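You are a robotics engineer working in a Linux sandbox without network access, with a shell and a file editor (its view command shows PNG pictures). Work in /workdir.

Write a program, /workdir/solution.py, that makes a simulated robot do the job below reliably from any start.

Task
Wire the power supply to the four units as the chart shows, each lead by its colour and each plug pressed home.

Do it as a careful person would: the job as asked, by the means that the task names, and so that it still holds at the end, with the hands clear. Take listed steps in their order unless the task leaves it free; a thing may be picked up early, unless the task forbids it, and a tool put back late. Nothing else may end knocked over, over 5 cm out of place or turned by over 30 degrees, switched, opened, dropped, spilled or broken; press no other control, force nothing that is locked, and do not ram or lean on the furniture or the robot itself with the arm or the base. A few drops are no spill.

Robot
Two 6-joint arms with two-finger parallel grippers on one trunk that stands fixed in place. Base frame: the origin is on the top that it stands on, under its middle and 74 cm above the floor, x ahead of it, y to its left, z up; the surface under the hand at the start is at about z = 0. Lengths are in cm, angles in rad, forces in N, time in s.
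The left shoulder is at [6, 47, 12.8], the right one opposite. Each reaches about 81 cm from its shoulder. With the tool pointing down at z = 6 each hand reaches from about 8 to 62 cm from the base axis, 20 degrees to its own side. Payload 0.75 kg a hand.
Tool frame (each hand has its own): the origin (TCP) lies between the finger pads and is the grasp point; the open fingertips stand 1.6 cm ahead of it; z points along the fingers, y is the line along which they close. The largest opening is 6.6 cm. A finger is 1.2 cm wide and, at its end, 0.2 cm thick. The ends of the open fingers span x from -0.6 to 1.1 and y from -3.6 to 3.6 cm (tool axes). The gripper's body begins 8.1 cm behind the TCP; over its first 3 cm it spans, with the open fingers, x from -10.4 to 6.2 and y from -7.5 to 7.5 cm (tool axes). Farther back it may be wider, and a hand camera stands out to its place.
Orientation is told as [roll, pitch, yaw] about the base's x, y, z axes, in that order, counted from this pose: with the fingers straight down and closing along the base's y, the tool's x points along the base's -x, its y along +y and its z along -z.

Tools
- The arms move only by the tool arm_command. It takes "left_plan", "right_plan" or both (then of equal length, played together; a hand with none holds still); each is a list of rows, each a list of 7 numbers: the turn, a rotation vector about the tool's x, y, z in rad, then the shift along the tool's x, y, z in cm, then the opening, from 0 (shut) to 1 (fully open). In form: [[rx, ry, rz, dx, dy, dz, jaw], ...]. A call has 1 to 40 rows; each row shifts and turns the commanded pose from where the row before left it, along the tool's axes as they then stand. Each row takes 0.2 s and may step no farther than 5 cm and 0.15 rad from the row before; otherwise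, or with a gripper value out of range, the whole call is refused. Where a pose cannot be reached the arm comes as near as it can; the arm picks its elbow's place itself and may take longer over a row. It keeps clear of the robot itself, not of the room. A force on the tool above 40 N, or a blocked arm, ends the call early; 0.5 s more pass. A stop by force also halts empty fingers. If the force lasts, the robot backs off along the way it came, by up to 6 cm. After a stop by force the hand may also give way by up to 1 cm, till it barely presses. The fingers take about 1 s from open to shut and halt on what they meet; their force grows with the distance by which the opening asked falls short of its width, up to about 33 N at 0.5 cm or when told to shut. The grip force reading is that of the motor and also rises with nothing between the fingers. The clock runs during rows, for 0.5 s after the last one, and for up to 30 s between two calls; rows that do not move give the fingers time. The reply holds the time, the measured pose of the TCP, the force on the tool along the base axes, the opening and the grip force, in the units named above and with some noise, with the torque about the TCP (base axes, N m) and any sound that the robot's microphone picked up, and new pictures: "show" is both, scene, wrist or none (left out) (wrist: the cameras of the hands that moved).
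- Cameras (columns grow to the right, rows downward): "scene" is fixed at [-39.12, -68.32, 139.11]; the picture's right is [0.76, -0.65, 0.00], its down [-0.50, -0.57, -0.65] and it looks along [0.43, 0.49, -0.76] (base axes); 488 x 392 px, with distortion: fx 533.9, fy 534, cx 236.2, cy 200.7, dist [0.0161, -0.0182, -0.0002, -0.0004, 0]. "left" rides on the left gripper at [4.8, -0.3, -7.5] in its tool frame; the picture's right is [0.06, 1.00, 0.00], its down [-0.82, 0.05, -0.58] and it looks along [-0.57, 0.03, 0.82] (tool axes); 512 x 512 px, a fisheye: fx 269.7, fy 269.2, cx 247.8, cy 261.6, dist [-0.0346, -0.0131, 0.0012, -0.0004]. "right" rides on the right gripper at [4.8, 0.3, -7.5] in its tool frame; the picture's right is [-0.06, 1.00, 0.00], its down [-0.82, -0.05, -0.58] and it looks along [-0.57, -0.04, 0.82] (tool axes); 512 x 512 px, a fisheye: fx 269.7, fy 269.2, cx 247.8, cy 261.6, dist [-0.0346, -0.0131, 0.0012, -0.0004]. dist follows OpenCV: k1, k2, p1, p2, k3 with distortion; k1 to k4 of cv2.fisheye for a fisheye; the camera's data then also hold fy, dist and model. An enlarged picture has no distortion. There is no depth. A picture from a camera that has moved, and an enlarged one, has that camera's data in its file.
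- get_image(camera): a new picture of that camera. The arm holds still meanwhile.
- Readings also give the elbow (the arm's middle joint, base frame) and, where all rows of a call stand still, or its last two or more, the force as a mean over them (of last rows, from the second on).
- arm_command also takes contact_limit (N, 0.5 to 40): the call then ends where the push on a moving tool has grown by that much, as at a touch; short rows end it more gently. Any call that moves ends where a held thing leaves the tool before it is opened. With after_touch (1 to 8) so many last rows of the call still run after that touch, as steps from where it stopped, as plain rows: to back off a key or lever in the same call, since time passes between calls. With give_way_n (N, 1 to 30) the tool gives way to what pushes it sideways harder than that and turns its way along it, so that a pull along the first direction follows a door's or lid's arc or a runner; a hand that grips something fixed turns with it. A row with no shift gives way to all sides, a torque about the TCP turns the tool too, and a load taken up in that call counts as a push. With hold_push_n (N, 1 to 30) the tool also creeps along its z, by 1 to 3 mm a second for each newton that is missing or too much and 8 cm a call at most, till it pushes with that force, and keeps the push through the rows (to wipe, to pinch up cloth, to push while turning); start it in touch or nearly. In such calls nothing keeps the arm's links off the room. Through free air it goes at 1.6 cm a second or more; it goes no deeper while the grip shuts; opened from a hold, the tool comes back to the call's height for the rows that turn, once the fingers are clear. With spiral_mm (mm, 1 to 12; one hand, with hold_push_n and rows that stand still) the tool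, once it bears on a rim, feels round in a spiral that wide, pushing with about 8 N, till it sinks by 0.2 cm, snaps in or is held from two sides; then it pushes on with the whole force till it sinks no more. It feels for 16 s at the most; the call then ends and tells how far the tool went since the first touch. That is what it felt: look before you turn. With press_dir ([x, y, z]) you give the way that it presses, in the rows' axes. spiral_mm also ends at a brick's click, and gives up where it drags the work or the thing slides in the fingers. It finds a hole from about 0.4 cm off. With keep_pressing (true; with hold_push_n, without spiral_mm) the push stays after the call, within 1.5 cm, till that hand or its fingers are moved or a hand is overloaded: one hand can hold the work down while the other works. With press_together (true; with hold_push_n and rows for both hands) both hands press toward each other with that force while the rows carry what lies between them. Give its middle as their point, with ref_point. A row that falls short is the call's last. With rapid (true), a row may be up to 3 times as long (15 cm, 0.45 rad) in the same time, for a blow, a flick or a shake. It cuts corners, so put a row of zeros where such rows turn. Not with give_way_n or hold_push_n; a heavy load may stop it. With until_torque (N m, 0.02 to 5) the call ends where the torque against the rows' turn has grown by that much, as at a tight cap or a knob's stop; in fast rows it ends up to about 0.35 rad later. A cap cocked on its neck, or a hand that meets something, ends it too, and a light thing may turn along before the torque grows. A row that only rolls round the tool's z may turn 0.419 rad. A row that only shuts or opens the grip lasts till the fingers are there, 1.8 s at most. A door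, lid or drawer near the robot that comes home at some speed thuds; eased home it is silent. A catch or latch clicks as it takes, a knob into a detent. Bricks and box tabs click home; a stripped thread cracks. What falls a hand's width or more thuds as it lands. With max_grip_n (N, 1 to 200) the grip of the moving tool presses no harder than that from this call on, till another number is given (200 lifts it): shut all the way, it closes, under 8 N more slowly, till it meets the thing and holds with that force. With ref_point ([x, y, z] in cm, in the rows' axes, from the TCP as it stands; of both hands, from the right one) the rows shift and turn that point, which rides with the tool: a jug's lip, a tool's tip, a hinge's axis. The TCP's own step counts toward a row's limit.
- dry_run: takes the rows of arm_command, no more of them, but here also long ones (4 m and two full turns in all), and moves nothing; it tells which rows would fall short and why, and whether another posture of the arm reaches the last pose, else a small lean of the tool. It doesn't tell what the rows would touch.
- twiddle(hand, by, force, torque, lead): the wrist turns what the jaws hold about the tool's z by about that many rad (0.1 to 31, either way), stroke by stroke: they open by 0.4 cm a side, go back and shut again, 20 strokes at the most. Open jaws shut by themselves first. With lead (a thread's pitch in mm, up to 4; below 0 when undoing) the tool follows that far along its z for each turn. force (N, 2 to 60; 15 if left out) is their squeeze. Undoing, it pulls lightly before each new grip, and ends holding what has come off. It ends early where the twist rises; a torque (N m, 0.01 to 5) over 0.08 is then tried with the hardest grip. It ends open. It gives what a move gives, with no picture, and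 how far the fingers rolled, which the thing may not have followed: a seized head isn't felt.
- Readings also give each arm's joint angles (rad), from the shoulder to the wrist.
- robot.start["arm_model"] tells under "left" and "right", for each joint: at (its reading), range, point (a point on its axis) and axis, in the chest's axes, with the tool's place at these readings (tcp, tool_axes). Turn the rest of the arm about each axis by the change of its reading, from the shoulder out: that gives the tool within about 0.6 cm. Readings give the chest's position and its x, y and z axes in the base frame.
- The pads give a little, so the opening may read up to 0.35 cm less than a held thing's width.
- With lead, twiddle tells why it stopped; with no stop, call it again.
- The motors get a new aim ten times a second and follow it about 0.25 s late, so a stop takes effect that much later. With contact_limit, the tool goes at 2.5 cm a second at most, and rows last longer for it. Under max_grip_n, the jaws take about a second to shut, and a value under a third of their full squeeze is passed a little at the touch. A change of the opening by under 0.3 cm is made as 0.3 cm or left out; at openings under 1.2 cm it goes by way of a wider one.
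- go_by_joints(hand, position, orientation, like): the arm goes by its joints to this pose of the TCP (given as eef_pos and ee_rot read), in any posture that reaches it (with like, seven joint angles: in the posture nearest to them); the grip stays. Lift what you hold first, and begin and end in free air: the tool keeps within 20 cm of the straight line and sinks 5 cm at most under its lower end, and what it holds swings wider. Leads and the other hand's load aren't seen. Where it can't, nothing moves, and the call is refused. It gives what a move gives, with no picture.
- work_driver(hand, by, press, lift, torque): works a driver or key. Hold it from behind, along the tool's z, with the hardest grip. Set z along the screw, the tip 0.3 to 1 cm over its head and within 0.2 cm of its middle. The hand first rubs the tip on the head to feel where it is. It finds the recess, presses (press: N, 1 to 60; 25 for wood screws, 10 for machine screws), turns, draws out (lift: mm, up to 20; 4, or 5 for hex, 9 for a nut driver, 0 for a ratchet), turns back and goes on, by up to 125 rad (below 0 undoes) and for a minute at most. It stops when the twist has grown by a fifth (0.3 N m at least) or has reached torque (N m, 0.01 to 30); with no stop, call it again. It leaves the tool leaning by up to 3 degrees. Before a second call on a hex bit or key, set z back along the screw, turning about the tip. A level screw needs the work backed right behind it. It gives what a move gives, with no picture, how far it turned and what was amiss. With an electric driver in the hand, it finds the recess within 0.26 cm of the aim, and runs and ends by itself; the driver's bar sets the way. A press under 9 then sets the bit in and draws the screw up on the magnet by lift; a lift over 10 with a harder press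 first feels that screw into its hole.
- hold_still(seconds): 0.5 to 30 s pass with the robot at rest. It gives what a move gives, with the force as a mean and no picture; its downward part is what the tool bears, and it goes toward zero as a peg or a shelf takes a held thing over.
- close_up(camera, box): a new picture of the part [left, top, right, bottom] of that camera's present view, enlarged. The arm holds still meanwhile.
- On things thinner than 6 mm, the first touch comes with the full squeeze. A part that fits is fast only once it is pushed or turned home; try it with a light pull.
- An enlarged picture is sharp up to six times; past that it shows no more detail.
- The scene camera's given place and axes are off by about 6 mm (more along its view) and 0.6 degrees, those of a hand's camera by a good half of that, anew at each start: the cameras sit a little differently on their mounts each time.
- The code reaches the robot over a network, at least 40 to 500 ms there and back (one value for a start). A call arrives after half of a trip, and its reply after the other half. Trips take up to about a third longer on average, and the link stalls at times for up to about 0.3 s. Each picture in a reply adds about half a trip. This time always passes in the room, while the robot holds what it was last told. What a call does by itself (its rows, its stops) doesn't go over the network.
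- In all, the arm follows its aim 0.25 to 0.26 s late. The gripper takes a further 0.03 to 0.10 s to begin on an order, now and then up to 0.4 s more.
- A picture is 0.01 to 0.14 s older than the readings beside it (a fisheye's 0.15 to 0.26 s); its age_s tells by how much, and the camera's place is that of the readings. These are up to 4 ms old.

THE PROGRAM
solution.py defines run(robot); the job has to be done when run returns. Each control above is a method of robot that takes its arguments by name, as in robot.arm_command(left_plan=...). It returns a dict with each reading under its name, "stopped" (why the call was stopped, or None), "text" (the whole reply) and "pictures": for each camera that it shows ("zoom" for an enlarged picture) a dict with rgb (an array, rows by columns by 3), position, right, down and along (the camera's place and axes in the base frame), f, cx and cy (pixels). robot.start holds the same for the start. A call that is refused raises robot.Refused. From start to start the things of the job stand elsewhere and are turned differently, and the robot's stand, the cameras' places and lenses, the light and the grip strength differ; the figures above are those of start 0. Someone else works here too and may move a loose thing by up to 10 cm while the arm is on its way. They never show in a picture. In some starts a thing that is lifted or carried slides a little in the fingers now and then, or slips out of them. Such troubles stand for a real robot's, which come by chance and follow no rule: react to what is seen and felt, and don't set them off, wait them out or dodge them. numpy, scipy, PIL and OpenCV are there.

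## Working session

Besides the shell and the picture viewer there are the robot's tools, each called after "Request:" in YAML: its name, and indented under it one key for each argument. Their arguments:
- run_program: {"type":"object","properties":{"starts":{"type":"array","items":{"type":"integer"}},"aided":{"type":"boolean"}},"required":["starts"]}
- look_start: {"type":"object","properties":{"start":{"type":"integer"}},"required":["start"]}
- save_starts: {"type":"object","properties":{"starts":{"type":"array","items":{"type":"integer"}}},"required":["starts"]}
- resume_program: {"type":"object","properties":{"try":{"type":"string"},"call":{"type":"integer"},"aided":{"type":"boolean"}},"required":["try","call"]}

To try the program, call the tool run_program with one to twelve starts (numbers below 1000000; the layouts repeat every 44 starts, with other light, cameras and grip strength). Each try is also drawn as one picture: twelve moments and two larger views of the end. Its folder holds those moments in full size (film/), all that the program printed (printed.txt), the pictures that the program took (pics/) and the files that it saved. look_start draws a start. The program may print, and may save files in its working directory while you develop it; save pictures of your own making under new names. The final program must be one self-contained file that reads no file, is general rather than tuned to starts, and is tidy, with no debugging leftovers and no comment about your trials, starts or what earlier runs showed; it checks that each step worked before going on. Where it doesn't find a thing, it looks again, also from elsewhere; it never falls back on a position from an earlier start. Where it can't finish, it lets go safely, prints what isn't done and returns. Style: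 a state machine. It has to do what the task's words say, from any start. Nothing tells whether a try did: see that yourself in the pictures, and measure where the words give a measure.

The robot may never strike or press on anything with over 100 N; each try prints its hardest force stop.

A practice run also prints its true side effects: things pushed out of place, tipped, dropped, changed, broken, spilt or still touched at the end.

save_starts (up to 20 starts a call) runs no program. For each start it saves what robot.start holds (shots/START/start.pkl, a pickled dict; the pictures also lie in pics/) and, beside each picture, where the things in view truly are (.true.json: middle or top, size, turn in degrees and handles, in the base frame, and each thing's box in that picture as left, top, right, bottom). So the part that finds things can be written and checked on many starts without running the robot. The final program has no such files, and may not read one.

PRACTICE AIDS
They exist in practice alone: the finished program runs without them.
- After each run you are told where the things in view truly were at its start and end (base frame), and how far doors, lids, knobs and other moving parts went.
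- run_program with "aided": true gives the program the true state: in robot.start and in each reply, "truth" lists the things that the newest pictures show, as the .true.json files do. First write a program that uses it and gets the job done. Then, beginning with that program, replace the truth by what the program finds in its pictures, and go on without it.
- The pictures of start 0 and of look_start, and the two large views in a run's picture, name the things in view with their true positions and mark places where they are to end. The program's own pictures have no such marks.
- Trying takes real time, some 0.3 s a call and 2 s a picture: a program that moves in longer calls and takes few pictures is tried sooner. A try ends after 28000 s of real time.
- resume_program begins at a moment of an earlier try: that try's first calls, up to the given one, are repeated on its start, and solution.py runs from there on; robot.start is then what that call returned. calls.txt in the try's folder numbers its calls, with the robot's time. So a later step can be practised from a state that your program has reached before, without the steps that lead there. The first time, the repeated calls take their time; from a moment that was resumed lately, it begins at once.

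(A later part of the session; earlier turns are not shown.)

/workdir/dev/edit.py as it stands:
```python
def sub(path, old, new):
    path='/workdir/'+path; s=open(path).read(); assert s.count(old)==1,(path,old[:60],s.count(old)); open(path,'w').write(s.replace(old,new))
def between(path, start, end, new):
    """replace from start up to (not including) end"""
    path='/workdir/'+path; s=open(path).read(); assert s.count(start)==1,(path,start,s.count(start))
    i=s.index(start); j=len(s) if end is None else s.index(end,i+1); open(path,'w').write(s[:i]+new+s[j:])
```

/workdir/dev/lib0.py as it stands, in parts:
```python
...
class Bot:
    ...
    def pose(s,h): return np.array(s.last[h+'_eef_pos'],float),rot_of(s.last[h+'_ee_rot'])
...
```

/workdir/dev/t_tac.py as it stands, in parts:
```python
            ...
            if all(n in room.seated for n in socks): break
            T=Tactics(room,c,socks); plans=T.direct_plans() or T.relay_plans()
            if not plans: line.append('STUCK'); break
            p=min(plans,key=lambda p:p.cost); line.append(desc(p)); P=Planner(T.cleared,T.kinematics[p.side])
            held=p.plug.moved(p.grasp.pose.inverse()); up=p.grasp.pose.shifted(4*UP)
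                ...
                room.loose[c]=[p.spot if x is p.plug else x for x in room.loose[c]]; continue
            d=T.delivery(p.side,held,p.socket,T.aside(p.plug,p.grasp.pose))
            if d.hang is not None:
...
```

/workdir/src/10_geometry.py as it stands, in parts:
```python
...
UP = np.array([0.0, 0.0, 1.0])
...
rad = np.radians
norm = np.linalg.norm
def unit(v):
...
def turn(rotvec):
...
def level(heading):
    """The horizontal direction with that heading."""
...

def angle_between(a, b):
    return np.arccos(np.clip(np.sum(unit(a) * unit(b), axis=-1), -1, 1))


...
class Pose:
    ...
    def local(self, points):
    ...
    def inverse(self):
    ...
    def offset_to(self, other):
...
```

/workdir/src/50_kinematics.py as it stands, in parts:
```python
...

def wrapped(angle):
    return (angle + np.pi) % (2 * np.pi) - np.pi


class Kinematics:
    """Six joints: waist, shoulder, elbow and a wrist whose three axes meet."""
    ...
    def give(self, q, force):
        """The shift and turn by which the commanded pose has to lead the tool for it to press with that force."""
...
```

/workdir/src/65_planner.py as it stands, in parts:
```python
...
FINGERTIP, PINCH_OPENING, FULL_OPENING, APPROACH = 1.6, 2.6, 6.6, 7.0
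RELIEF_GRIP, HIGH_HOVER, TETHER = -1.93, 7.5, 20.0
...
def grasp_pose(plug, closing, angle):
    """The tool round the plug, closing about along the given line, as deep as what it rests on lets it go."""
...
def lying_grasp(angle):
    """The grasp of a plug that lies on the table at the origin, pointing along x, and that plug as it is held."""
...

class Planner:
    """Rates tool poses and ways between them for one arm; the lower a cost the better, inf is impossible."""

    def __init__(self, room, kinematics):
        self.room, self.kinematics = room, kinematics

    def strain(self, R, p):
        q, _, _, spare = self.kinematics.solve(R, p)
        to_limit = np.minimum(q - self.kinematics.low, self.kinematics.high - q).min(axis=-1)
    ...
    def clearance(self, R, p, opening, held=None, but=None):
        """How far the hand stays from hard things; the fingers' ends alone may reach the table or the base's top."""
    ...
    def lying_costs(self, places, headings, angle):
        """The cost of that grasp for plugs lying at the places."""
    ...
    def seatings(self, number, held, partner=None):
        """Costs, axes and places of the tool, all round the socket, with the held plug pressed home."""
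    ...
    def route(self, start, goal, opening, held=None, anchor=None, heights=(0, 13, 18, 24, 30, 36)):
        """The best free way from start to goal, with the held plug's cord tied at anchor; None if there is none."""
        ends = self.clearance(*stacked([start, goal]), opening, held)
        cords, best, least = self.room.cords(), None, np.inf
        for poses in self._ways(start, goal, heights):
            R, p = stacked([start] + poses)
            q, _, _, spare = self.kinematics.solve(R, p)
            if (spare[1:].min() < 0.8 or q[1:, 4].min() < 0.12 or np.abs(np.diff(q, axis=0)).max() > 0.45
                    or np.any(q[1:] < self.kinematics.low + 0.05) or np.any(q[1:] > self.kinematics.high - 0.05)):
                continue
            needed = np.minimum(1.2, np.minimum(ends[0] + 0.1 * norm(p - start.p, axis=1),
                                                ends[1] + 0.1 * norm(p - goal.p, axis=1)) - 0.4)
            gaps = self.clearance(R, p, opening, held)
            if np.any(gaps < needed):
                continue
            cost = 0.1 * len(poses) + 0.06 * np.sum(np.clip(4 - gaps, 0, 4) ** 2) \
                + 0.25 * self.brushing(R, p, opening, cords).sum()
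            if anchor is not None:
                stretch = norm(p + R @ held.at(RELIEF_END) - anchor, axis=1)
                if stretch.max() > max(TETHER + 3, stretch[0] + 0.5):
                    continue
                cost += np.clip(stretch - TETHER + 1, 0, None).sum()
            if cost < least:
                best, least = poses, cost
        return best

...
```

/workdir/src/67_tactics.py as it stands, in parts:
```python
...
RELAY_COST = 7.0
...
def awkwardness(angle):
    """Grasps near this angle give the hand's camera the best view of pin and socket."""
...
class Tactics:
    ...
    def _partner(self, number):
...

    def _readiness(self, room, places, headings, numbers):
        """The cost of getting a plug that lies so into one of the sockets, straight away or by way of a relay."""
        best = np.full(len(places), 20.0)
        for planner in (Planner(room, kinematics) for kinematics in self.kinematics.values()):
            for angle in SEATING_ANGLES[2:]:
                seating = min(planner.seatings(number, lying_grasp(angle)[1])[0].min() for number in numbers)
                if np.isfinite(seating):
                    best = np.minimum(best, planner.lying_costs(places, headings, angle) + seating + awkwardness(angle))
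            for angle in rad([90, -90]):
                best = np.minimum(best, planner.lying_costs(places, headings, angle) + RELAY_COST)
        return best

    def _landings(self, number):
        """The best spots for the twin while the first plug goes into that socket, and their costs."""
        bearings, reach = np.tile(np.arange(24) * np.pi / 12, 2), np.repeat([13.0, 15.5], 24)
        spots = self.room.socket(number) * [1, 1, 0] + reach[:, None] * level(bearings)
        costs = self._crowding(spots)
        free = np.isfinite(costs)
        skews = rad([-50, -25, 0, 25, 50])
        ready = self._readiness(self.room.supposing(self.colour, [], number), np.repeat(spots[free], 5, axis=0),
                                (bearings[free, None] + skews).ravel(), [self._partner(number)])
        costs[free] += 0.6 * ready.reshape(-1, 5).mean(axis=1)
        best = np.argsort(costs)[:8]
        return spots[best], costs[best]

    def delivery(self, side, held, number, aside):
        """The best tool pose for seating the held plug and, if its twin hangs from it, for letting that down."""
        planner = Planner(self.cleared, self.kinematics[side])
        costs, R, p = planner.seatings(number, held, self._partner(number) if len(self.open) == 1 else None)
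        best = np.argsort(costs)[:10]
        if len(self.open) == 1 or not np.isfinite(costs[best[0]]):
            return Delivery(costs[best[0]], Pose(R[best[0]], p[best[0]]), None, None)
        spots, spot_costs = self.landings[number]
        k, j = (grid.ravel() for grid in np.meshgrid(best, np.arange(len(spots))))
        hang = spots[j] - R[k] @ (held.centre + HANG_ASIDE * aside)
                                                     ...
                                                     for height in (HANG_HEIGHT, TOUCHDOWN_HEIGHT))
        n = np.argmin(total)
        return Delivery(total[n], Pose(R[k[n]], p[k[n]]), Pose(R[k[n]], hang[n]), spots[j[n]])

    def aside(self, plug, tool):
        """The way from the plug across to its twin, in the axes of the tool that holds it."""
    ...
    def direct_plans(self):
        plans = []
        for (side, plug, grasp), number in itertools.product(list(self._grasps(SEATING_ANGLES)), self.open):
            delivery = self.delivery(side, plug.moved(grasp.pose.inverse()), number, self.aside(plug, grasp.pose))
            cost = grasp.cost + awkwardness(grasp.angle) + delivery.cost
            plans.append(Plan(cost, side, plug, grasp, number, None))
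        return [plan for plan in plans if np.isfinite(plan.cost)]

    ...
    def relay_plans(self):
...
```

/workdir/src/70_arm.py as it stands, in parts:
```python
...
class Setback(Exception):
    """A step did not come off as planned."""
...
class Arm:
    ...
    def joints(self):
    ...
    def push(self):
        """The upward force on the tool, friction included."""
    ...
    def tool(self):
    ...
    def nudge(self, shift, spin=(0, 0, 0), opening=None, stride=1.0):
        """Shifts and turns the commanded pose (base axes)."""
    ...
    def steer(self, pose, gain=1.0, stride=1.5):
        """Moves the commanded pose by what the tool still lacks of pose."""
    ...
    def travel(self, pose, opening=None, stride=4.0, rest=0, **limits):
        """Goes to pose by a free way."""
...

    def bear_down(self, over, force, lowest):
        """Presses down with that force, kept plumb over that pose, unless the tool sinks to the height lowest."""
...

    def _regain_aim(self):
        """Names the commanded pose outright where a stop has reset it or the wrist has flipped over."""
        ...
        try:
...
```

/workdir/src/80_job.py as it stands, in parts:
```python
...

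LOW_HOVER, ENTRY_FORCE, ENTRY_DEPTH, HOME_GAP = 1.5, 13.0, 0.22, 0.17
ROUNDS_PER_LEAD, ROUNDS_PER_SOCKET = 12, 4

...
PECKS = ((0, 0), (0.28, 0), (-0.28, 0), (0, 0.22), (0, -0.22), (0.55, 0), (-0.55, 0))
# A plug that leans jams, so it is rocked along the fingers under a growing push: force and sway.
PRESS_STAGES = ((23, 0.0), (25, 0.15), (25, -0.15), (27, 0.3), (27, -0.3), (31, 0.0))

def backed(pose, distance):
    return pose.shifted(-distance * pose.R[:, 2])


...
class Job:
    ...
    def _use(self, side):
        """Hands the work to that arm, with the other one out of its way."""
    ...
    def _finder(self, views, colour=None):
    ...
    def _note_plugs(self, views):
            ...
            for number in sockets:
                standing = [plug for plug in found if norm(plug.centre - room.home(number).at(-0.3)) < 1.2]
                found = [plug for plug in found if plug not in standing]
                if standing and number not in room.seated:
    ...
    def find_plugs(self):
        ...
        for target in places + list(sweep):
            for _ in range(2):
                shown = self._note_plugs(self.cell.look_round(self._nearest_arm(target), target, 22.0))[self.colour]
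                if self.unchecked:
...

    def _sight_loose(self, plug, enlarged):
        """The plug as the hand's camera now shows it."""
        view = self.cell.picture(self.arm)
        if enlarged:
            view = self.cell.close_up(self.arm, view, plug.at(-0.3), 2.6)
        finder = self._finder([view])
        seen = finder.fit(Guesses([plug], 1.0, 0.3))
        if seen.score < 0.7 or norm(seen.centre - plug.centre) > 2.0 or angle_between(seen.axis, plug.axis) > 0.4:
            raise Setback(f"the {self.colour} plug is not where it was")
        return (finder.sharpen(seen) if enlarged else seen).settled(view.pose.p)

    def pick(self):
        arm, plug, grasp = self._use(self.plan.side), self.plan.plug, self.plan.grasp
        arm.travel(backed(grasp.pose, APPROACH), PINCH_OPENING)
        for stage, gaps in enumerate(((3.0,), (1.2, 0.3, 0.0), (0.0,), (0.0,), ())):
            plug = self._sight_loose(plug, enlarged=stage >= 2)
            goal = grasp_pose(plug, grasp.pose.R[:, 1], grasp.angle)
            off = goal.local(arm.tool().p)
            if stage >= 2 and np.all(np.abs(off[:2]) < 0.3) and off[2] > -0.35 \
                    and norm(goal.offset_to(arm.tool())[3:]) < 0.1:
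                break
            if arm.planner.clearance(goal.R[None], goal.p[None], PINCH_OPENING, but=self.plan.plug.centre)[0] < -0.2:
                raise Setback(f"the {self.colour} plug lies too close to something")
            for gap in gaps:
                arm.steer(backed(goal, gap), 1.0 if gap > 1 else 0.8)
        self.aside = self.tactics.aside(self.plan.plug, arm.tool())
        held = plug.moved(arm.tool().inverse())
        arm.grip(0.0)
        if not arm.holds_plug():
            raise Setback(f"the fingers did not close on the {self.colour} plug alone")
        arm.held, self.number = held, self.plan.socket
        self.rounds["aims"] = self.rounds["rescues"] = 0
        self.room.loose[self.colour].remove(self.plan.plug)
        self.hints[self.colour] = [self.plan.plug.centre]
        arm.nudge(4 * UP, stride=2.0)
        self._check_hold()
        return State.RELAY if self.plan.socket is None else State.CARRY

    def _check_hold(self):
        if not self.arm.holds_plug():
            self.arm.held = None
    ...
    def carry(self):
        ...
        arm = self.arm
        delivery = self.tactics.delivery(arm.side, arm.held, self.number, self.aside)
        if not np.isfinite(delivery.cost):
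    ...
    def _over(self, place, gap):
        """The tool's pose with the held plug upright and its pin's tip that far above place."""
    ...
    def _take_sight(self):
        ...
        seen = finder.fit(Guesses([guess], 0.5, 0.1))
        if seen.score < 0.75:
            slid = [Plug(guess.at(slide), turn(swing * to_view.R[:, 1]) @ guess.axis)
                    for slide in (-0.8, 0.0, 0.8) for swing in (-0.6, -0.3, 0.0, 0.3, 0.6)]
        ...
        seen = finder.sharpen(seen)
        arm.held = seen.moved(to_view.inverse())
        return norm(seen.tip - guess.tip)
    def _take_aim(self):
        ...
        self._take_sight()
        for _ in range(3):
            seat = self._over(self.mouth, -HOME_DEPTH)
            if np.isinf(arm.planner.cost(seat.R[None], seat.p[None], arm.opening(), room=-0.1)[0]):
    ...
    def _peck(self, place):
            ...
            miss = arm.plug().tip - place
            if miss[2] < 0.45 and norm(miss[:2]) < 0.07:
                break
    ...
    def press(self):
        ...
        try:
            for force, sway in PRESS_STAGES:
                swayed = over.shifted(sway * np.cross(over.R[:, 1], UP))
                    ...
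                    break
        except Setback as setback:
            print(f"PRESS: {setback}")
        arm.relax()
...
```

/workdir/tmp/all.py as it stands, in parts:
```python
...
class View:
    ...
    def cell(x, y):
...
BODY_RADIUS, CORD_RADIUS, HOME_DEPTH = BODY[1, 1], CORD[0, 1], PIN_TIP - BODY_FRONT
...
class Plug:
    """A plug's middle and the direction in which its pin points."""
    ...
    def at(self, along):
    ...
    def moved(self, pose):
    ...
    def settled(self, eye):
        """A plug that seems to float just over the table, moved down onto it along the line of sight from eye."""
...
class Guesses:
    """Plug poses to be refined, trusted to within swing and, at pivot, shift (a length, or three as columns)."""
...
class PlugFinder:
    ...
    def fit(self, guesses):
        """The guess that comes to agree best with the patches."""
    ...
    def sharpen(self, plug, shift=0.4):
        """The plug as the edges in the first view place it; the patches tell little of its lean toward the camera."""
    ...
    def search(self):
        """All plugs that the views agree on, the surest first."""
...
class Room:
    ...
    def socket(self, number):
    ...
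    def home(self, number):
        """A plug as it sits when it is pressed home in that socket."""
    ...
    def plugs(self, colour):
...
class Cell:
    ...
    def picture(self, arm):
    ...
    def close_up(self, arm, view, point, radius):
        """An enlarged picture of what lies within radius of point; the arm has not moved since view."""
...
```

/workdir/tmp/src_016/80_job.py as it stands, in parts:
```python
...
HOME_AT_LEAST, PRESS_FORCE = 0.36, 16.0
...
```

View /workdir/tmp/m.png

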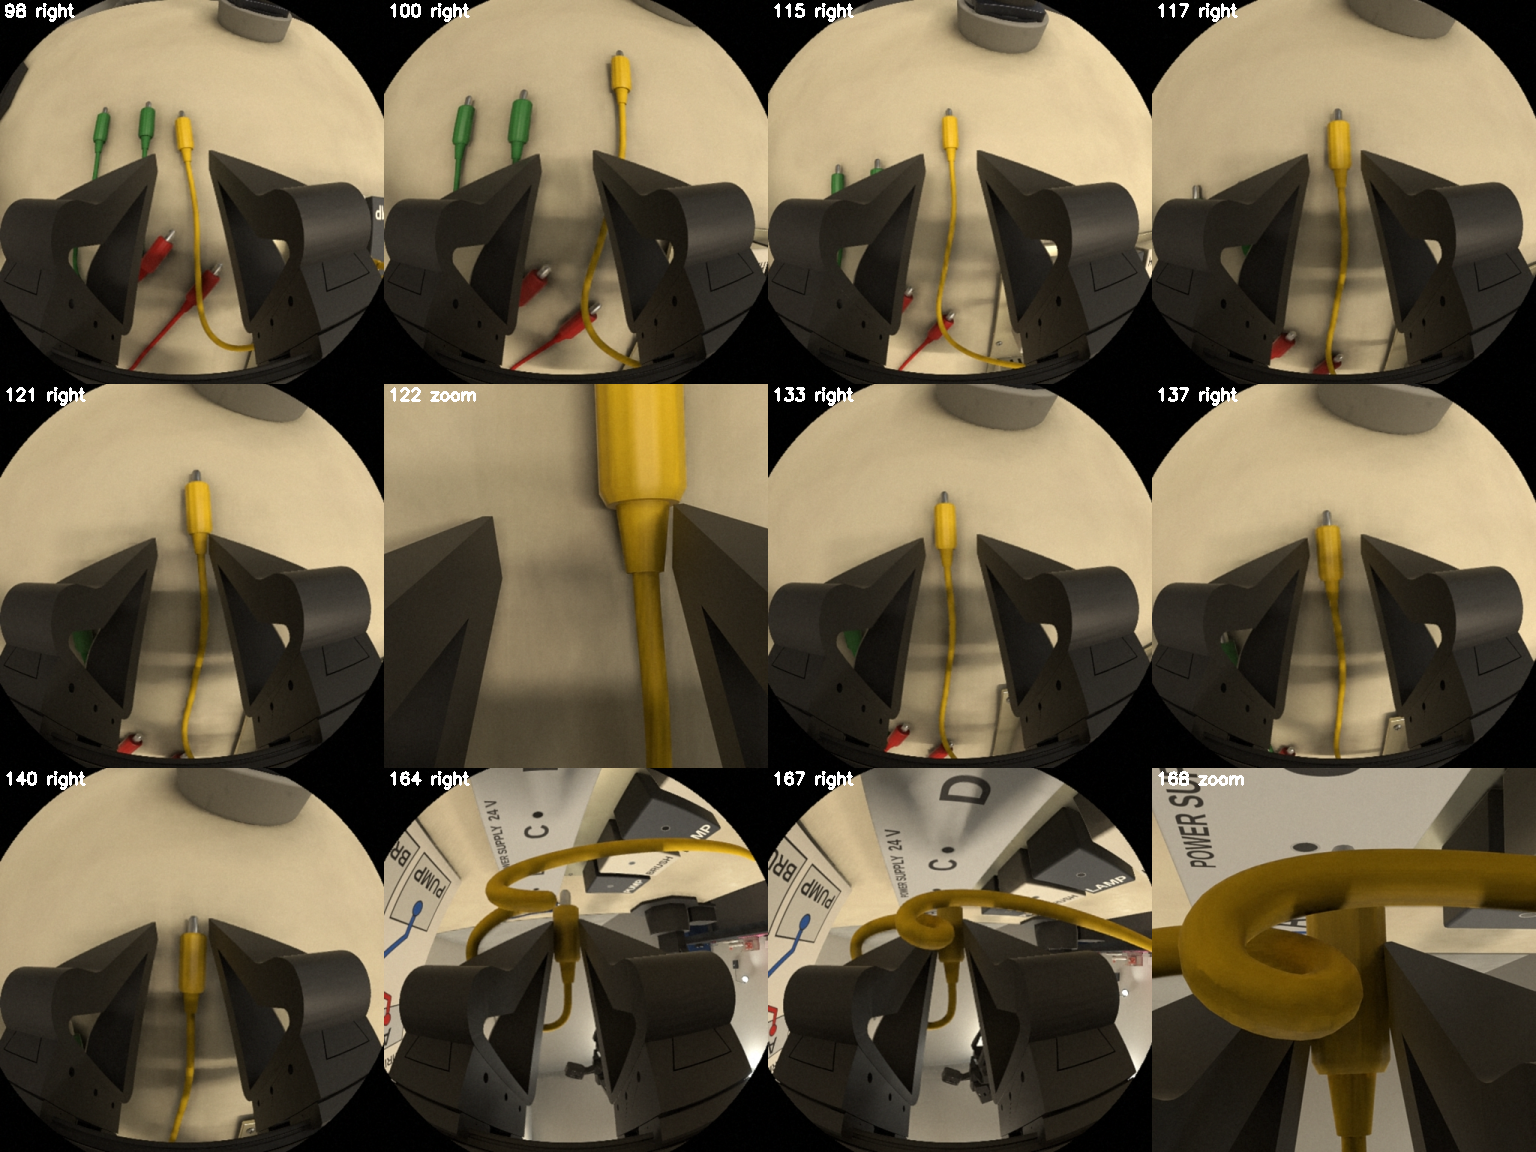

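```bash
cd /workdir && python - <<'EOF'
exec(open('/workdir/dev/edit.py').read())
G='src/10_geometry.py'
sub(G,'''def angle_between(a, b):''','''def heading_of(v):
    return np.arctan2(v[..., 1], v[..., 0])


def wrapped(angle):
    return (angle + np.pi) % (2 * np.pi) - np.pi


def angle_between(a, b):''')
sub('src/50_kinematics.py','''def wrapped(angle):
    return (angle + np.pi) % (2 * np.pi) - np.pi


''','')
A='src/70_arm.py'
between(A,'    def bear_down(self','    def _regain_aim','''    def lean(self, more, offset):
        """Presses down by so many newtons more while the commanded pose also moves by offset."""
        step = offset + self.kinematics.give(self.joints(), -more * UP)
        self.nudge(step[:3], step[3:], stride=0.5)

    def bear_down(self, over, force, lowest):
        """Presses down with that force, kept plumb over that pose, unless the tool sinks to the height lowest."""
        for _ in range(5):
            lacking = force - self.push()
            if self.tool().p[2] < lowest or lacking < 2.0:
                return
            self.lean(min(lacking, 6.5), 0.8 * self.tool().offset_to(over) * [1, 1, 0, 1, 1, 1])

''')
P='src/65_planner.py'
sub(P,'''class Planner:''','''def cord_side(R):
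    """The level direction in which the cord leaves a hand that holds a plug with its pin to the camera's side."""
    return unit(np.cross(R[..., 1], UP))


def winding_cost(angle):
    """A cord that is drawn this far round from the cord's side wraps the fingers and hides the pin."""
    return np.clip((np.abs(angle) - rad(60)) / rad(40), 0, 4) ** 2


def carrying_cost(anchor, start, start_side, end, end_side):
    """The cost of the winding that a cord tied at anchor gets on the direct way from start to end."""
    swing = wrapped(heading_of(anchor - end) - heading_of(anchor - start))
    wound = wrapped(heading_of(anchor - start) - heading_of(start_side)) + swing \\
        - wrapped(heading_of(end_side) - heading_of(start_side))
    return winding_cost(wound) + 0.3 * winding_cost(swing)


class Planner:''')
sub(P,'''                cost += np.clip(stretch - TETHER + 1, 0, None).sum()
''','''                cost += np.clip(stretch - TETHER + 1, 0, None).sum()
                wound = wrapped(heading_of(anchor - p) - heading_of(held.axis[0] * cord_side(R)))
                cost += winding_cost(np.unwrap(wound)).max()
''')
T='src/67_tactics.py'
between(T,'''                seating = min(planner.seatings(''','''            for angle in rad([90, -90])''','''                grasping = planner.lying_costs(places, headings, angle) + awkwardness(angle)
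                for number in numbers:
                    costs, R, p = self._seatings(planner, number, lying_grasp(angle)[1])
                    if self._partner(number) in room.seated:
                        costs = costs + carrying_cost(room.socket(self._partner(number)), places[:, None],
                                                      -level(headings)[:, None], p, cord_side(R))
                    best = np.minimum(best, grasping + costs.min(axis=-1))
''')
sub(T,'''    def _readiness(self,''','''    def _seatings(self, planner, number, held):
        partner = self._partner(number)
        return planner.seatings(number, held, partner if partner in planner.room.seated else None)

    def _readiness(self,''')
between(T,'    def delivery(self','        best = np.argsort(costs)[:10]','''    def delivery(self, side, tool, held, number, aside):
        """The best tool pose for seating the held plug and, if its twin hangs from it, for letting that down."""
        planner = Planner(self.cleared, self.kinematics[side])
        costs, R, p = self._seatings(planner, number, held)
        if len(self.open) == 1:
            costs += carrying_cost(self.room.socket(self._partner(number)), tool.p, cord_side(tool.R), p, cord_side(R))
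''')
sub(T,'best = np.argsort(costs)[:10]','best = np.argsort(costs)[:18]')
sub(T,'''        n = np.argmin(total)
''','''        total += winding_cost(wrapped(heading_of(spots[j] - p[k]) - heading_of(cord_side(R[k]))))
        n = np.argmin(total)
''')
sub(T,'''            delivery = self.delivery(side, plug.moved(grasp.pose.inverse()), number, self.aside(plug, grasp.pose))
''','''            held = plug.moved(grasp.pose.inverse())
            delivery = self.delivery(side, grasp.pose, held, number, self.aside(plug, grasp.pose))
''')
sub(T,'best = np.argsort(costs)[:8]','best = np.argsort(costs)[:12]')
J='src/80_job.py'
sub(J,'self.tactics.delivery(arm.side, arm.held,','self.tactics.delivery(arm.side, arm.tool(), arm.held,')
between(J,'# A plug that leans jams','\n\ndef backed','''# A plug that leans jams, so one that sticks is rocked by these steps along the fingers under a growing push.
ROCKING = (0.0, 0.4, -0.8, 1.1, -1.4, 0.7)
''')
sub(J,'LOW_HOVER, ENTRY_FORCE, ENTRY_DEPTH, HOME_GAP = 1.5, 13.0, 0.22, 0.17\n','LOW_HOVER, ENTRY_DEPTH, HOME_GAP = 1.5, 0.22, 0.17\nENTRY_FORCE, PRESS_FORCE, MOST_FORCE = 13.0, 23.0, 32.0\n')
between(J,'''            for force, sway in PRESS_STAGES:''','''        except Setback as setback:
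            print(f"PRESS''','''            arm.bear_down(over, PRESS_FORCE, home - 0.3)
            for sway in ROCKING:
                if arm.tool().p[2] < home + HOME_GAP:
                    break
                arm.lean(np.clip(MOST_FORCE - arm.push(), 0, 2.5), np.r_[sway * cord_side(over.R), 0, 0, 0])
            if arm.tool().p[2] > home - 0.3:
                arm.bear_down(over, min(arm.push() + 4, MOST_FORCE), home - 0.3)
''')
sub(J,'norm(miss[:2]) < 0.07:','norm(miss[:2]) < 0.09:')
between(J,'''        if seen.score < 0.75:
            slid''','''        arm.held = seen.moved(to_view''','''        if seen.score < 0.78:
            slid = [Plug(guess.at(slide), turn(swing * to_view.R[:, 1]) @ guess.axis)
                    for slide in (-0.8, 0.0, 0.8) for swing in (-0.6, -0.3, 0.0, 0.3, 0.6)]
            seen = finder.fit(Guesses(slid, 0.4, 0.3))
        if seen.score < 0.78:
            return np.inf
        seen = finder.sharpen(seen)
''')
sub(J,'''        for _ in range(3):
            seat = self._over(self.mouth, -HOME_DEPTH)''','''        for _ in range(2):
            seat = self._over(self.mouth, -HOME_DEPTH)''')
sub(J,'''                standing = [plug for plug in found if norm(plug.centre - room.home(number).at(-0.3)) < 1.2]
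''','''                within = 3.5 if number in room.seated else 1.2
                standing = [plug for plug in found if norm(plug.centre - room.home(number).at(-0.3)) < within]
''')
between(J,'    def _sight_loose(self','        self.aside = self.tactics','''    def _sight_loose(self, plug, enlarged):
        """The plug as the hand's camera now shows it; it may have moved, as the hand pushes its cord."""
        view = self.cell.picture(self.arm)
        finder = self._finder([view])
        seen = finder.fit(Guesses([plug], 1.0, 0.3))
        if seen.score < 0.8:
            twins = [other for other in self.room.plugs(self.colour) if other is not self.plan.plug]
            seen = max([seen] + [other for other in finder.search() if norm(other.centre - plug.centre) < 7
                                 and all(norm(other.centre - twin.centre) > 2 for twin in twins)],
                       key=lambda other: other.score)
        if enlarged:
            finder = self._finder([self.cell.close_up(self.arm, view, seen.centre, 2.8)])
            seen = finder.sharpen(finder.fit(Guesses([seen], 0.6, 0.2)))
        if seen.score < 0.7 or angle_between(seen.axis, self.plan.plug.axis) > 0.7:
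            raise Setback(f"the {self.colour} plug is not where it was")
        return seen.settled(view.pose.p)

    def _reach_round(self):
        """Steers the open fingers round the planned plug by sight, the more slowly if it moves; returns the plug."""
        arm, plug, grasp = self.arm, self.plan.plug, self.plan.grasp
        gap = APPROACH
        for stage in range(9):
            before, plug = plug, self._sight_loose(plug, enlarged=gap == 0)
            goal = grasp_pose(plug, grasp.pose.R[:, 1], grasp.angle)
            off = goal.local(arm.tool().p)
            slack = 0.3 if stage < 5 else 0.45
            if gap == 0 and abs(off[0]) < slack and abs(off[1]) < 0.5 and off[2] > -slack - 0.1 \\
                    and norm(goal.offset_to(arm.tool())[3:]) < 0.4 * slack:
                return plug
            if arm.planner.clearance(goal.R[None], goal.p[None], PINCH_OPENING, but=self.plan.plug.centre)[0] < -0.2:
                raise Setback(f"the {self.colour} plug lies too close to something")
            restless = norm(plug.centre - before.centre) > 0.6 or abs(off[1]) > 0.6
            gaps = (3.0,) if stage == 0 else (1.5,) if restless else (1.2, 0.3, 0.0) if gap > 2 else (0.3, 0.0) \\
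                if gap > 0 else (0.0,)
            for gap in gaps:
                arm.steer(backed(goal, gap), 1.0 if gap > 1 else 0.8)
        raise Setback(f"the {self.colour} plug keeps moving away")

    def pick(self):
        arm = self._use(self.plan.side)
        arm.travel(backed(self.plan.grasp.pose, APPROACH), PINCH_OPENING)
        plug = self._reach_round()
''')
sub('dev/t_tac.py','T.delivery(p.side,held,','T.delivery(p.side,p.grasp.pose,held,')
sub('dev/t_tac.py','plans=T.direct_plans() or T.relay_plans()','plans=T.direct_plans(); plans+=T.relay_plans() if min([p.cost for p in plans],default=99)>11 else []')
sub('dev/t_tac.py','p=min(plans,key=lambda p:p.cost)','p=min(plans,key=lambda p:(p.socket is None and p.cost>RELAY_COST,p.cost))')
EOF
./build.sh "STOP['calls']=520" && timeout 550 python dev/t_tac.py 15 0 3 1 2 4 6
```

```text
start 15 [34.9  10.4  -1.66]
   yellow L 52 c5.1 HEATER land[17.  9.] | L 64 c5.4 C
   blue L 52 c4.9 PUMP land[43. 32.] | L 64 c5.6 B
   green R 52 c8.8 BRUSH land[16. 18.] | L 58 c9.4 D
   red R 44 c7.6 LAMP land[16. 11.] | L 58 c3.7 A
   5 s
start 0 [32.8  13.7  -1.57]
   yellow L 58 c5.4 HEATER land[35. -7.] | L 64 c5.4 C
   blue L 52 c5.0 PUMP land[40. 35.] | L 58 c4.0 B
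   green R 52 c8.0 D land[ 46. -10.] | R 64 c7.1 BRUSH
   red L 58 c6.9 A land[27. 35.] | L 52 c2.8 LAMP
   5 s
start 3 [37.1  12.5  -1.57]
   yellow L 52 c6.6 HEATER land[22. 14.] | L 64 c6.4 C
   blue L 52 c5.9 PUMP land[25. 36.] | L 52 c4.8 B
   green R 52 c7.2 D land[32. -8.] | R 58 c3.9 BRUSH
   red L 64 c8.3 A land[32. 33.] | L 58 c4.1 LAMP
   5 s
start 1 [31.2  13.8  -1.47]
   yellow L 52 c6.1 HEATER land[13.  4.] | L 58 c5.4 C
   blue L 64 c7.1 PUMP land[22. 38.] | L 52 c4.0 B
   green R 58 c7.8 D land[27. -6.] | L 64 c6.1 BRUSH
   red R 52 c8.3 LAMP land[12. 10.] | L 90 c5.4 relay [14. 13.]>[12. 19.] | L 52 c2.5 A
   6 s
start 2 [36.9  12.3  -1.61]
   yellow L 52 c5.1 HEATER land[19. 10.] | L 64 c3.8 C
   blue L 52 c4.9 PUMP land[44. 33.] | L 52 c3.1 B
   green R 52 c7.1 D land[31. -9.] | R 58 c3.8 BRUSH
   red R 52 c7.9 LAMP land[18. 13.] | L 64 c5.4 A
   5 s
start 4 [32.9  11.1  -1.61]
   yellow L 52 c6.1 HEATER land[14.  5.] | L 64 c6.8 C
   blue L 52 c6.1 PUMP land[40. 32.] | L 58 c5.3 B
   green R 52 c7.1 D land[ 27. -10.] | L 64 c5.0 BRUSH
   red R 58 c8.3 LAMP land[14. 12.] | L 52 c2.9 A
   5 s
start 6 [32.58 19.97 -1.5 ]
   yellow L 52 c5.5 HEATER land[14. 14.] | L 64 c5.5 C
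   blue L 52 c5.9 PUMP land[36. 43.] | L 44 c3.1 B
   green R 52 c8.2 D land[28. -0.] | L 64 c8.2 BRUSH
   red R -105 c5.2 relay [36.  1.]>[23. -7.] | L 52 c7.6 A land[26. 41.] | L 64 c5.8 LAMP
   8 s
```

Request:
run_program:
  starts: [15,0,1,2]
  aided: true

```text
start 15: the program ran to its end; ended at 739 s after 461 calls; force stops 0; side effects: none; picture: runs/019_start15/film.png
truly, at the start (base frame, cm): red lead middle [37.4, -15.4, 0.3]; red plug middle [31.6, -8.4, 0.7], turned 53.0 degrees; red plug middle [29.0, -11.8, 0.7], turned 53.0 degrees; blue lead middle [46.5, 44.8, 0.3]; blue plug middle [37.4, 43.8, 0.7], turned 110.0 degrees; blue plug middle [38.8, 39.9, 0.7], turned 110.0 degrees; yellow lead middle [41.3, 29.2, 0.3]; yellow plug middle [32.9, 32.7, 0.7], turned 81.0 degrees; yellow plug middle [32.2, 28.6, 0.7], turned 81.0 degrees; green lead middle [27.4, -15.7, 0.3]; green plug middle [18.6, -12.8, 0.7], turned 90.0 degrees; green plug middle [18.6, -16.9, 0.7], turned 90.0 degrees; machine base middle [34.9, 10.4, 2.3], turned -95.0 degrees; wiring chart middle [59.6, 0.1, 13.3], turned -95.0 degrees; new temperature probe middle [29.7, -34.8, 2.8], turned -95.0 degrees; probe holder middle [29.7, -34.8, 1.2], turned -95.0 degrees
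truly, at the end (base frame, cm): red lead middle [38.4, 11.9, 10.4]; red plug middle [40.9, 19.9, 6.0], turned -38.0 degrees; red plug middle [30.4, 7.5, 6.0], turned -175.0 degrees; blue lead middle [39.6, 19.8, 10.1]; blue plug middle [31.5, 20.6, 6.0], turned 101.0 degrees; blue plug middle [40.4, 13.3, 6.0], turned 93.0 degrees; yellow lead middle [35.8, 0.7, 11.8]; yellow plug middle [29.9, 0.8, 6.0], turned -42.0 degrees; yellow plug middle [39.8, 6.7, 6.0], turned 126.0 degrees; green lead middle [34.3, 16.6, 6.8]; green plug middle [24.9, 17.7, 1.4], turned 79.0 degrees; green plug middle [31.0, 14.1, 6.0], turned 139.0 degrees; head cover middle [26.1, -54.8, 6.7], turned -95.0 degrees; new temperature probe middle [29.7, -34.8, 2.8], turned -95.0 degrees; probe holder middle [29.7, -34.8, 1.2], turned -95.0 degrees; steamer head leaflet middle [57.8, -57.7, 13.3], turned -95.0 degrees
MAKE_PLAN: the green plug is out of the hands' reach
MAKE_PLAN: the green plug is out of the hands' reach
MAKE_PLAN: the green plug is out of the hands' reach
MAKE_PLAN: the green plug is out of the hands' reach
Not done: socket D has no plug that is seen to be home.

start 0: the program ran to its end; ended at 627 s after 522 calls; force stops 0; side effects: rack yellow lead was torn off its end; picture: runs/019_start0/film.png
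truly, at the start (base frame, cm): red lead middle [23.8, -3.0, 0.3]; red plug middle [15.3, 0.2, 0.7], turned 83.0 degrees; red plug middle [14.7, -4.0, 0.7], turned 83.0 degrees; blue lead middle [23.9, 32.6, 0.4]; blue plug middle [15.9, 37.9, 0.7], turned 68.0 degrees; blue plug middle [15.3, 33.8, 0.7], turned 67.0 degrees; yellow lead middle [25.4, 27.7, 0.4]; yellow plug middle [16.4, 27.5, 0.6], turned 105.0 degrees; yellow plug middle [17.3, 23.6, 0.6], turned 103.0 degrees; green lead middle [44.6, -19.1, 0.3]; green plug middle [35.4, -18.9, 0.7], turned 102.0 degrees; green plug middle [36.3, -23.0, 0.7], turned 102.0 degrees; machine base middle [32.8, 13.7, 2.3], turned -90.0 degrees; wiring chart middle [59.2, 21.9, 13.3], turned -89.0 degrees; new temperature probe middle [31.6, -31.8, 2.8], turned -90.0 degrees; probe holder middle [31.6, -31.8, 1.2], turned -90.0 degrees
truly, at the end (base frame, cm): red lead middle [36.6, 13.0, 10.8]; red plug middle [34.7, 21.5, 6.0], turned -18.0 degrees; red plug middle [31.9, 5.6, 6.0], turned -165.0 degrees; blue lead middle [8.3, 22.9, 1.0]; blue plug middle [16.6, 24.1, 0.7], turned 88.0 degrees; blue plug middle [16.4, 26.8, 0.7], turned 120.0 degrees; yellow lead middle [13.9, 20.2, 1.5]; yellow plug middle [17.7, 25.4, 0.7], turned 89.0 degrees; green lead middle [33.8, 9.0, 8.7]; green plug middle [29.0, 11.6, 6.0], turned -144.0 degrees; green plug middle [43.2, 3.6, 6.0], turned -77.0 degrees; machine base middle [34.3, 10.4, 2.3], turned -65.0 degrees; head cover middle [29.8, -52.0, 6.7], turned -90.0 degrees; new temperature probe middle [31.6, -31.8, 2.8], turned -90.0 degrees; probe holder middle [31.6, -31.8, 1.2], turned -90.0 degrees; wiring chart middle [59.2, 21.9, 13.3], turned -89.0 degrees
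CARRY: the left arm was stopped
PICK: the yellow plug lies too close to something
MAKE_PLAN: the yellow plug is out of the hands' reach
MAKE_PLAN: the yellow plug is out of the hands' reach
MAKE_PLAN: the yellow plug is out of the hands' reach
MAKE_PLAN: the yellow plug is out of the hands' reach
MAKE_PLAN: the blue plug is out of the hands' reach
MAKE_PLAN: the blue plug is out of the hands' reach
MAKE_PLAN: the blue plug is out of the hands' reach
MAKE_PLAN: the blue plug is out of the hands' reach
MAKE_PLAN: the blue plug is out of the hands' reach
MAKE_PLAN: the blue plug is out of the hands' reach
MAKE_PLAN: the yellow plug is out of the hands' reach
MAKE_PLAN: the yellow plug is out of the hands' reach
MAKE_PLAN: the yellow plug is out of the hands' reach
MAKE_PLAN: the yellow plug is out of the hands' reach
MAKE_PLAN: the yellow plug is out of the hands' reach
MAKE_PLAN: the yellow plug is out of the hands' reach
MAKE_PLAN: the blue plug is out of the hands' reach
MAKE_PLAN: the blue plug is out of the hands' reach
MAKE_PLAN: the blue plug is out of the hands' reach
MAKE_PLAN: the blue plug is out of the hands' reach
MAKE_PLAN: the blue plug is out of the hands' reach
MAKE_PLAN: the blue plug is out of the hands' reach

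start 1: the program ran to its end; ended at 799 s after 524 calls; force stops 0; side effects: rack yellow heater is still touched; rack red lead is still touched; picture: runs/019_start1/film.png
truly, at the start (base frame, cm): red lead middle [42.6, -5.3, 0.3]; red plug middle [33.7, -3.2, 0.7], turned 90.0 degrees; red plug middle [33.7, -7.4, 0.7], turned 90.0 degrees; blue lead middle [16.4, 31.6, 0.8]; blue plug middle [11.5, 31.3, 0.7], turned 63.0 degrees; blue plug middle [9.6, 27.6, 0.7], turned 63.0 degrees; yellow lead middle [29.1, 38.9, 0.3]; yellow plug middle [19.9, 39.0, 0.7], turned 103.0 degrees; yellow plug middle [20.9, 34.9, 0.7], turned 103.0 degrees; green lead middle [35.9, -22.0, 0.3]; green plug middle [28.5, -16.6, 0.7], turned 67.0 degrees; green plug middle [26.9, -20.4, 0.7], turned 67.0 degrees; machine base middle [31.2, 13.8, 2.3], turned -84.0 degrees; wiring chart middle [55.0, 17.6, 13.3], turned -76.0 degrees; new temperature probe middle [34.4, -31.6, 2.8], turned -84.0 degrees; probe holder middle [34.4, -31.6, 1.2], turned -84.0 degrees
truly, at the end (base frame, cm): red lead middle [33.8, 14.0, 10.7]; red plug middle [35.4, 24.0, 6.0], turned 36.0 degrees; red plug middle [27.3, 10.1, 6.0], turned 168.0 degrees; blue lead middle [28.6, 29.7, 5.9]; blue plug middle [33.1, 29.1, 0.7], turned 104.0 degrees; blue plug middle [26.0, 23.2, 6.0], turned 92.0 degrees; yellow lead middle [34.2, 4.5, 11.0]; yellow plug middle [28.1, 3.5, 6.0], turned -29.0 degrees; yellow plug middle [36.7, 11.0, 6.0], turned 83.0 degrees; green lead middle [33.3, 12.4, 12.6]; green plug middle [37.4, 4.5, 6.0], turned -135.0 degrees; green plug middle [26.7, 16.6, 6.0], turned -19.0 degrees; machine base middle [31.2, 13.8, 2.3], turned -84.0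 degrees; wiring chart middle [55.0, 17.6, 13.3], turned -76.0 degrees; head cover middle [34.4, -51.9, 6.7], turned -84.0 degrees; new temperature probe middle [34.4, -31.6, 2.8], turned -84.0 degrees
PICK: the blue plug lies too close to something
MAKE_PLAN: the blue plug is out of the hands' reach
MAKE_PLAN: the blue plug is out of the hands' reach
MAKE_PLAN: the blue plug is out of the hands' reach
MAKE_PLAN: the blue plug is out of the hands' reach
PICK: the blue plug lies too close to something
MAKE_PLAN: the blue plug is out of the hands' reach
MAKE_PLAN: the blue plug is out of the hands' reach
MAKE_PLAN: the blue plug is out of the hands' reach
MAKE_PLAN: the blue plug is out of the hands' reach
MAKE_PLAN: the blue plug is out of the hands' reach

start 2: the program ran to its end; ended at 938 s after 521 calls; force stops 1, the hardest at 40 N; side effects: rack red a on the floor; rack red lead was torn off its end; picture: runs/019_start2/film.png
truly, at the start (base frame, cm): red lead middle [29.2, 0.1, 0.3]; red plug middle [20.5, 2.8, 0.7], turned 86.0 degrees; red plug middle [20.2, -1.4, 0.7], turned 86.0 degrees; blue lead middle [29.8, 47.1, 0.3]; blue plug middle [21.0, 44.4, 0.7], turned 121.0 degrees; blue plug middle [23.2, 40.8, 0.7], turned 121.0 degrees; yellow lead middle [30.9, 31.7, 0.3]; yellow plug middle [21.8, 32.3, 0.7], turned 100.0 degrees; yellow plug middle [22.5, 28.2, 0.7], turned 100.0 degrees; green lead middle [32.4, -10.9, 0.3]; green plug middle [23.8, -7.6, 0.7], turned 83.0 degrees; green plug middle [23.3, -11.8, 0.7], turned 82.0 degrees; machine base middle [36.9, 12.3, 2.3], turned -92.0 degrees; wiring chart middle [61.5, 1.6, 13.3], turned -97.0 degrees; new temperature probe middle [33.9, -33.1, 2.8], turned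 -92.0 degrees; probe holder middle [33.9, -33.1, 1.2], turned -92.0 degrees
truly, at the end (base frame, cm): red lead middle [6.3, 19.7, 0.4]; red plug middle [18.4, 21.7, -1.7], turned -42.0 degrees; red plug middle [-2.3, 9.0, 0.7], turned -66.0 degrees; blue lead middle [33.4, 25.3, 14.0]; blue plug middle [35.0, 20.5, 6.0], turned -107.0 degrees; blue plug middle [34.1, 32.0, 6.0], turned 40.0 degrees; yellow lead middle [15.8, 18.0, 3.3]; yellow plug middle [18.8, 19.4, 6.0], turned -95.0 degrees; yellow plug middle [9.7, 27.5, 0.8], turned 29.0 degrees; green lead middle [25.4, 16.5, 5.0]; green plug middle [17.4, 10.4, 0.8], turned 135.0 degrees; green plug middle [24.8, 12.1, 6.0], turned 159.0 degrees; head cover middle [31.2, -53.3, 6.7], turned -92.0 degrees; new temperature probe middle [33.9, -33.1, 2.8], turned -92.0 degrees; probe holder middle [33.9, -33.1, 1.2], turned -92.0 degrees; machine base middle [29.1, 22.4, 2.3], turned -140.0 degrees
MAKE_PLAN: the yellow plug is out of the hands' reach
MAKE_PLAN: the yellow plug is out of the hands' reach
MAKE_PLAN: the yellow plug is out of the hands' reach
MAKE_PLAN: the yellow plug is out of the hands' reach
PICK: the green plug lies too close to something
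PICK: the green plug lies too close to something
PICK: the green plug lies too close to something
PICK: the green plug lies too close to something
CARRY: the left arm was stopped
PICK: the fingers did not close on the yellow plug alone
PICK: the green plug lies too close to something
PICK: the green plug lies too close to something
CARRY: the left arm was stopped
RECOVER: the left arm was stopped
FIND_PLUGS: the left arm has no free way
```

```bash
cd /workdir; tail -qn1 runs/019_*/say.txt
```

```text
[522] snaps [(32, 0), (54, 0), (73, 0), (77, 0), (81, 0), (85, 0), (89, 0), (93, 0), (97, 0), (101, 0), (105, 0), (109, 0), (113, 0), (139, 0), (182, 1), (253, 2), (315, 3), (322, 3), (328, 3), (335, 3), (341, 3), (422, 4), (430, 4), (434, 4), (438, 4), (442, 4), (446, 4), (450, 4), (454, 4), (458, 4), (462, 4), (466, 4), (470, 4), (474, 4), (474, 4), (508, 4), (510, 4), (512, 4), (514, 4), (514, 4), (516, 4), (518, 4), (520, 4), (522, 4)] wall 2783
[524] snaps [(30, 0), (70, 1), (114, 2), (155, 3), (170, 3), (174, 3), (178, 3), (182, 3), (186, 3), (236, 4), (276, 5), (321, 6), (330, 6), (337, 6), (344, 6), (386, 7), (395, 7), (399, 7), (403, 7), (407, 7), (411, 7), (415, 7), (415, 7), (445, 7), (447, 7), (449, 7), (451, 7), (456, 7), (486, 7), (488, 7), (488, 7), (490, 7), (492, 7), (495, 7), (497, 7), (500, 7)] wall 2750
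[461] snaps [(30, 0), (73, 1), (113, 2), (162, 3), (169, 3), (190, 3), (197, 3), (241, 4), (287, 5), (292, 5), (299, 5), (306, 5), (310, 5), (316, 5), (367, 6), (408, 7), (412, 7), (419, 7), (426, 7), (430, 7), (436, 7), (443, 7), (443, 7), (446, 7), (448, 7), (450, 7), (453, 7), (455, 7), (457, 7), (460, 7)] wall 2468
[521] snaps [(30, 0), (70, 1), (74, 1), (81, 1), (85, 1), (92, 1), (96, 1), (103, 1), (147, 2), (188, 3), (200, 3), (240, 4), (264, 4), (270, 4), (281, 4), (287, 4), (319, 4), (326, 4), (328, 4), (335, 4), (342, 4), (349, 4), (356, 4), (373, 4), (380, 4), (383, 4), (392, 4), (399, 4), (406, 4), (413, 4), (420, 4), (437, 4), (445, 4), (476, 4), (486, 4), (495, 4), (501, 4), (520, 4)] wall 2654
```

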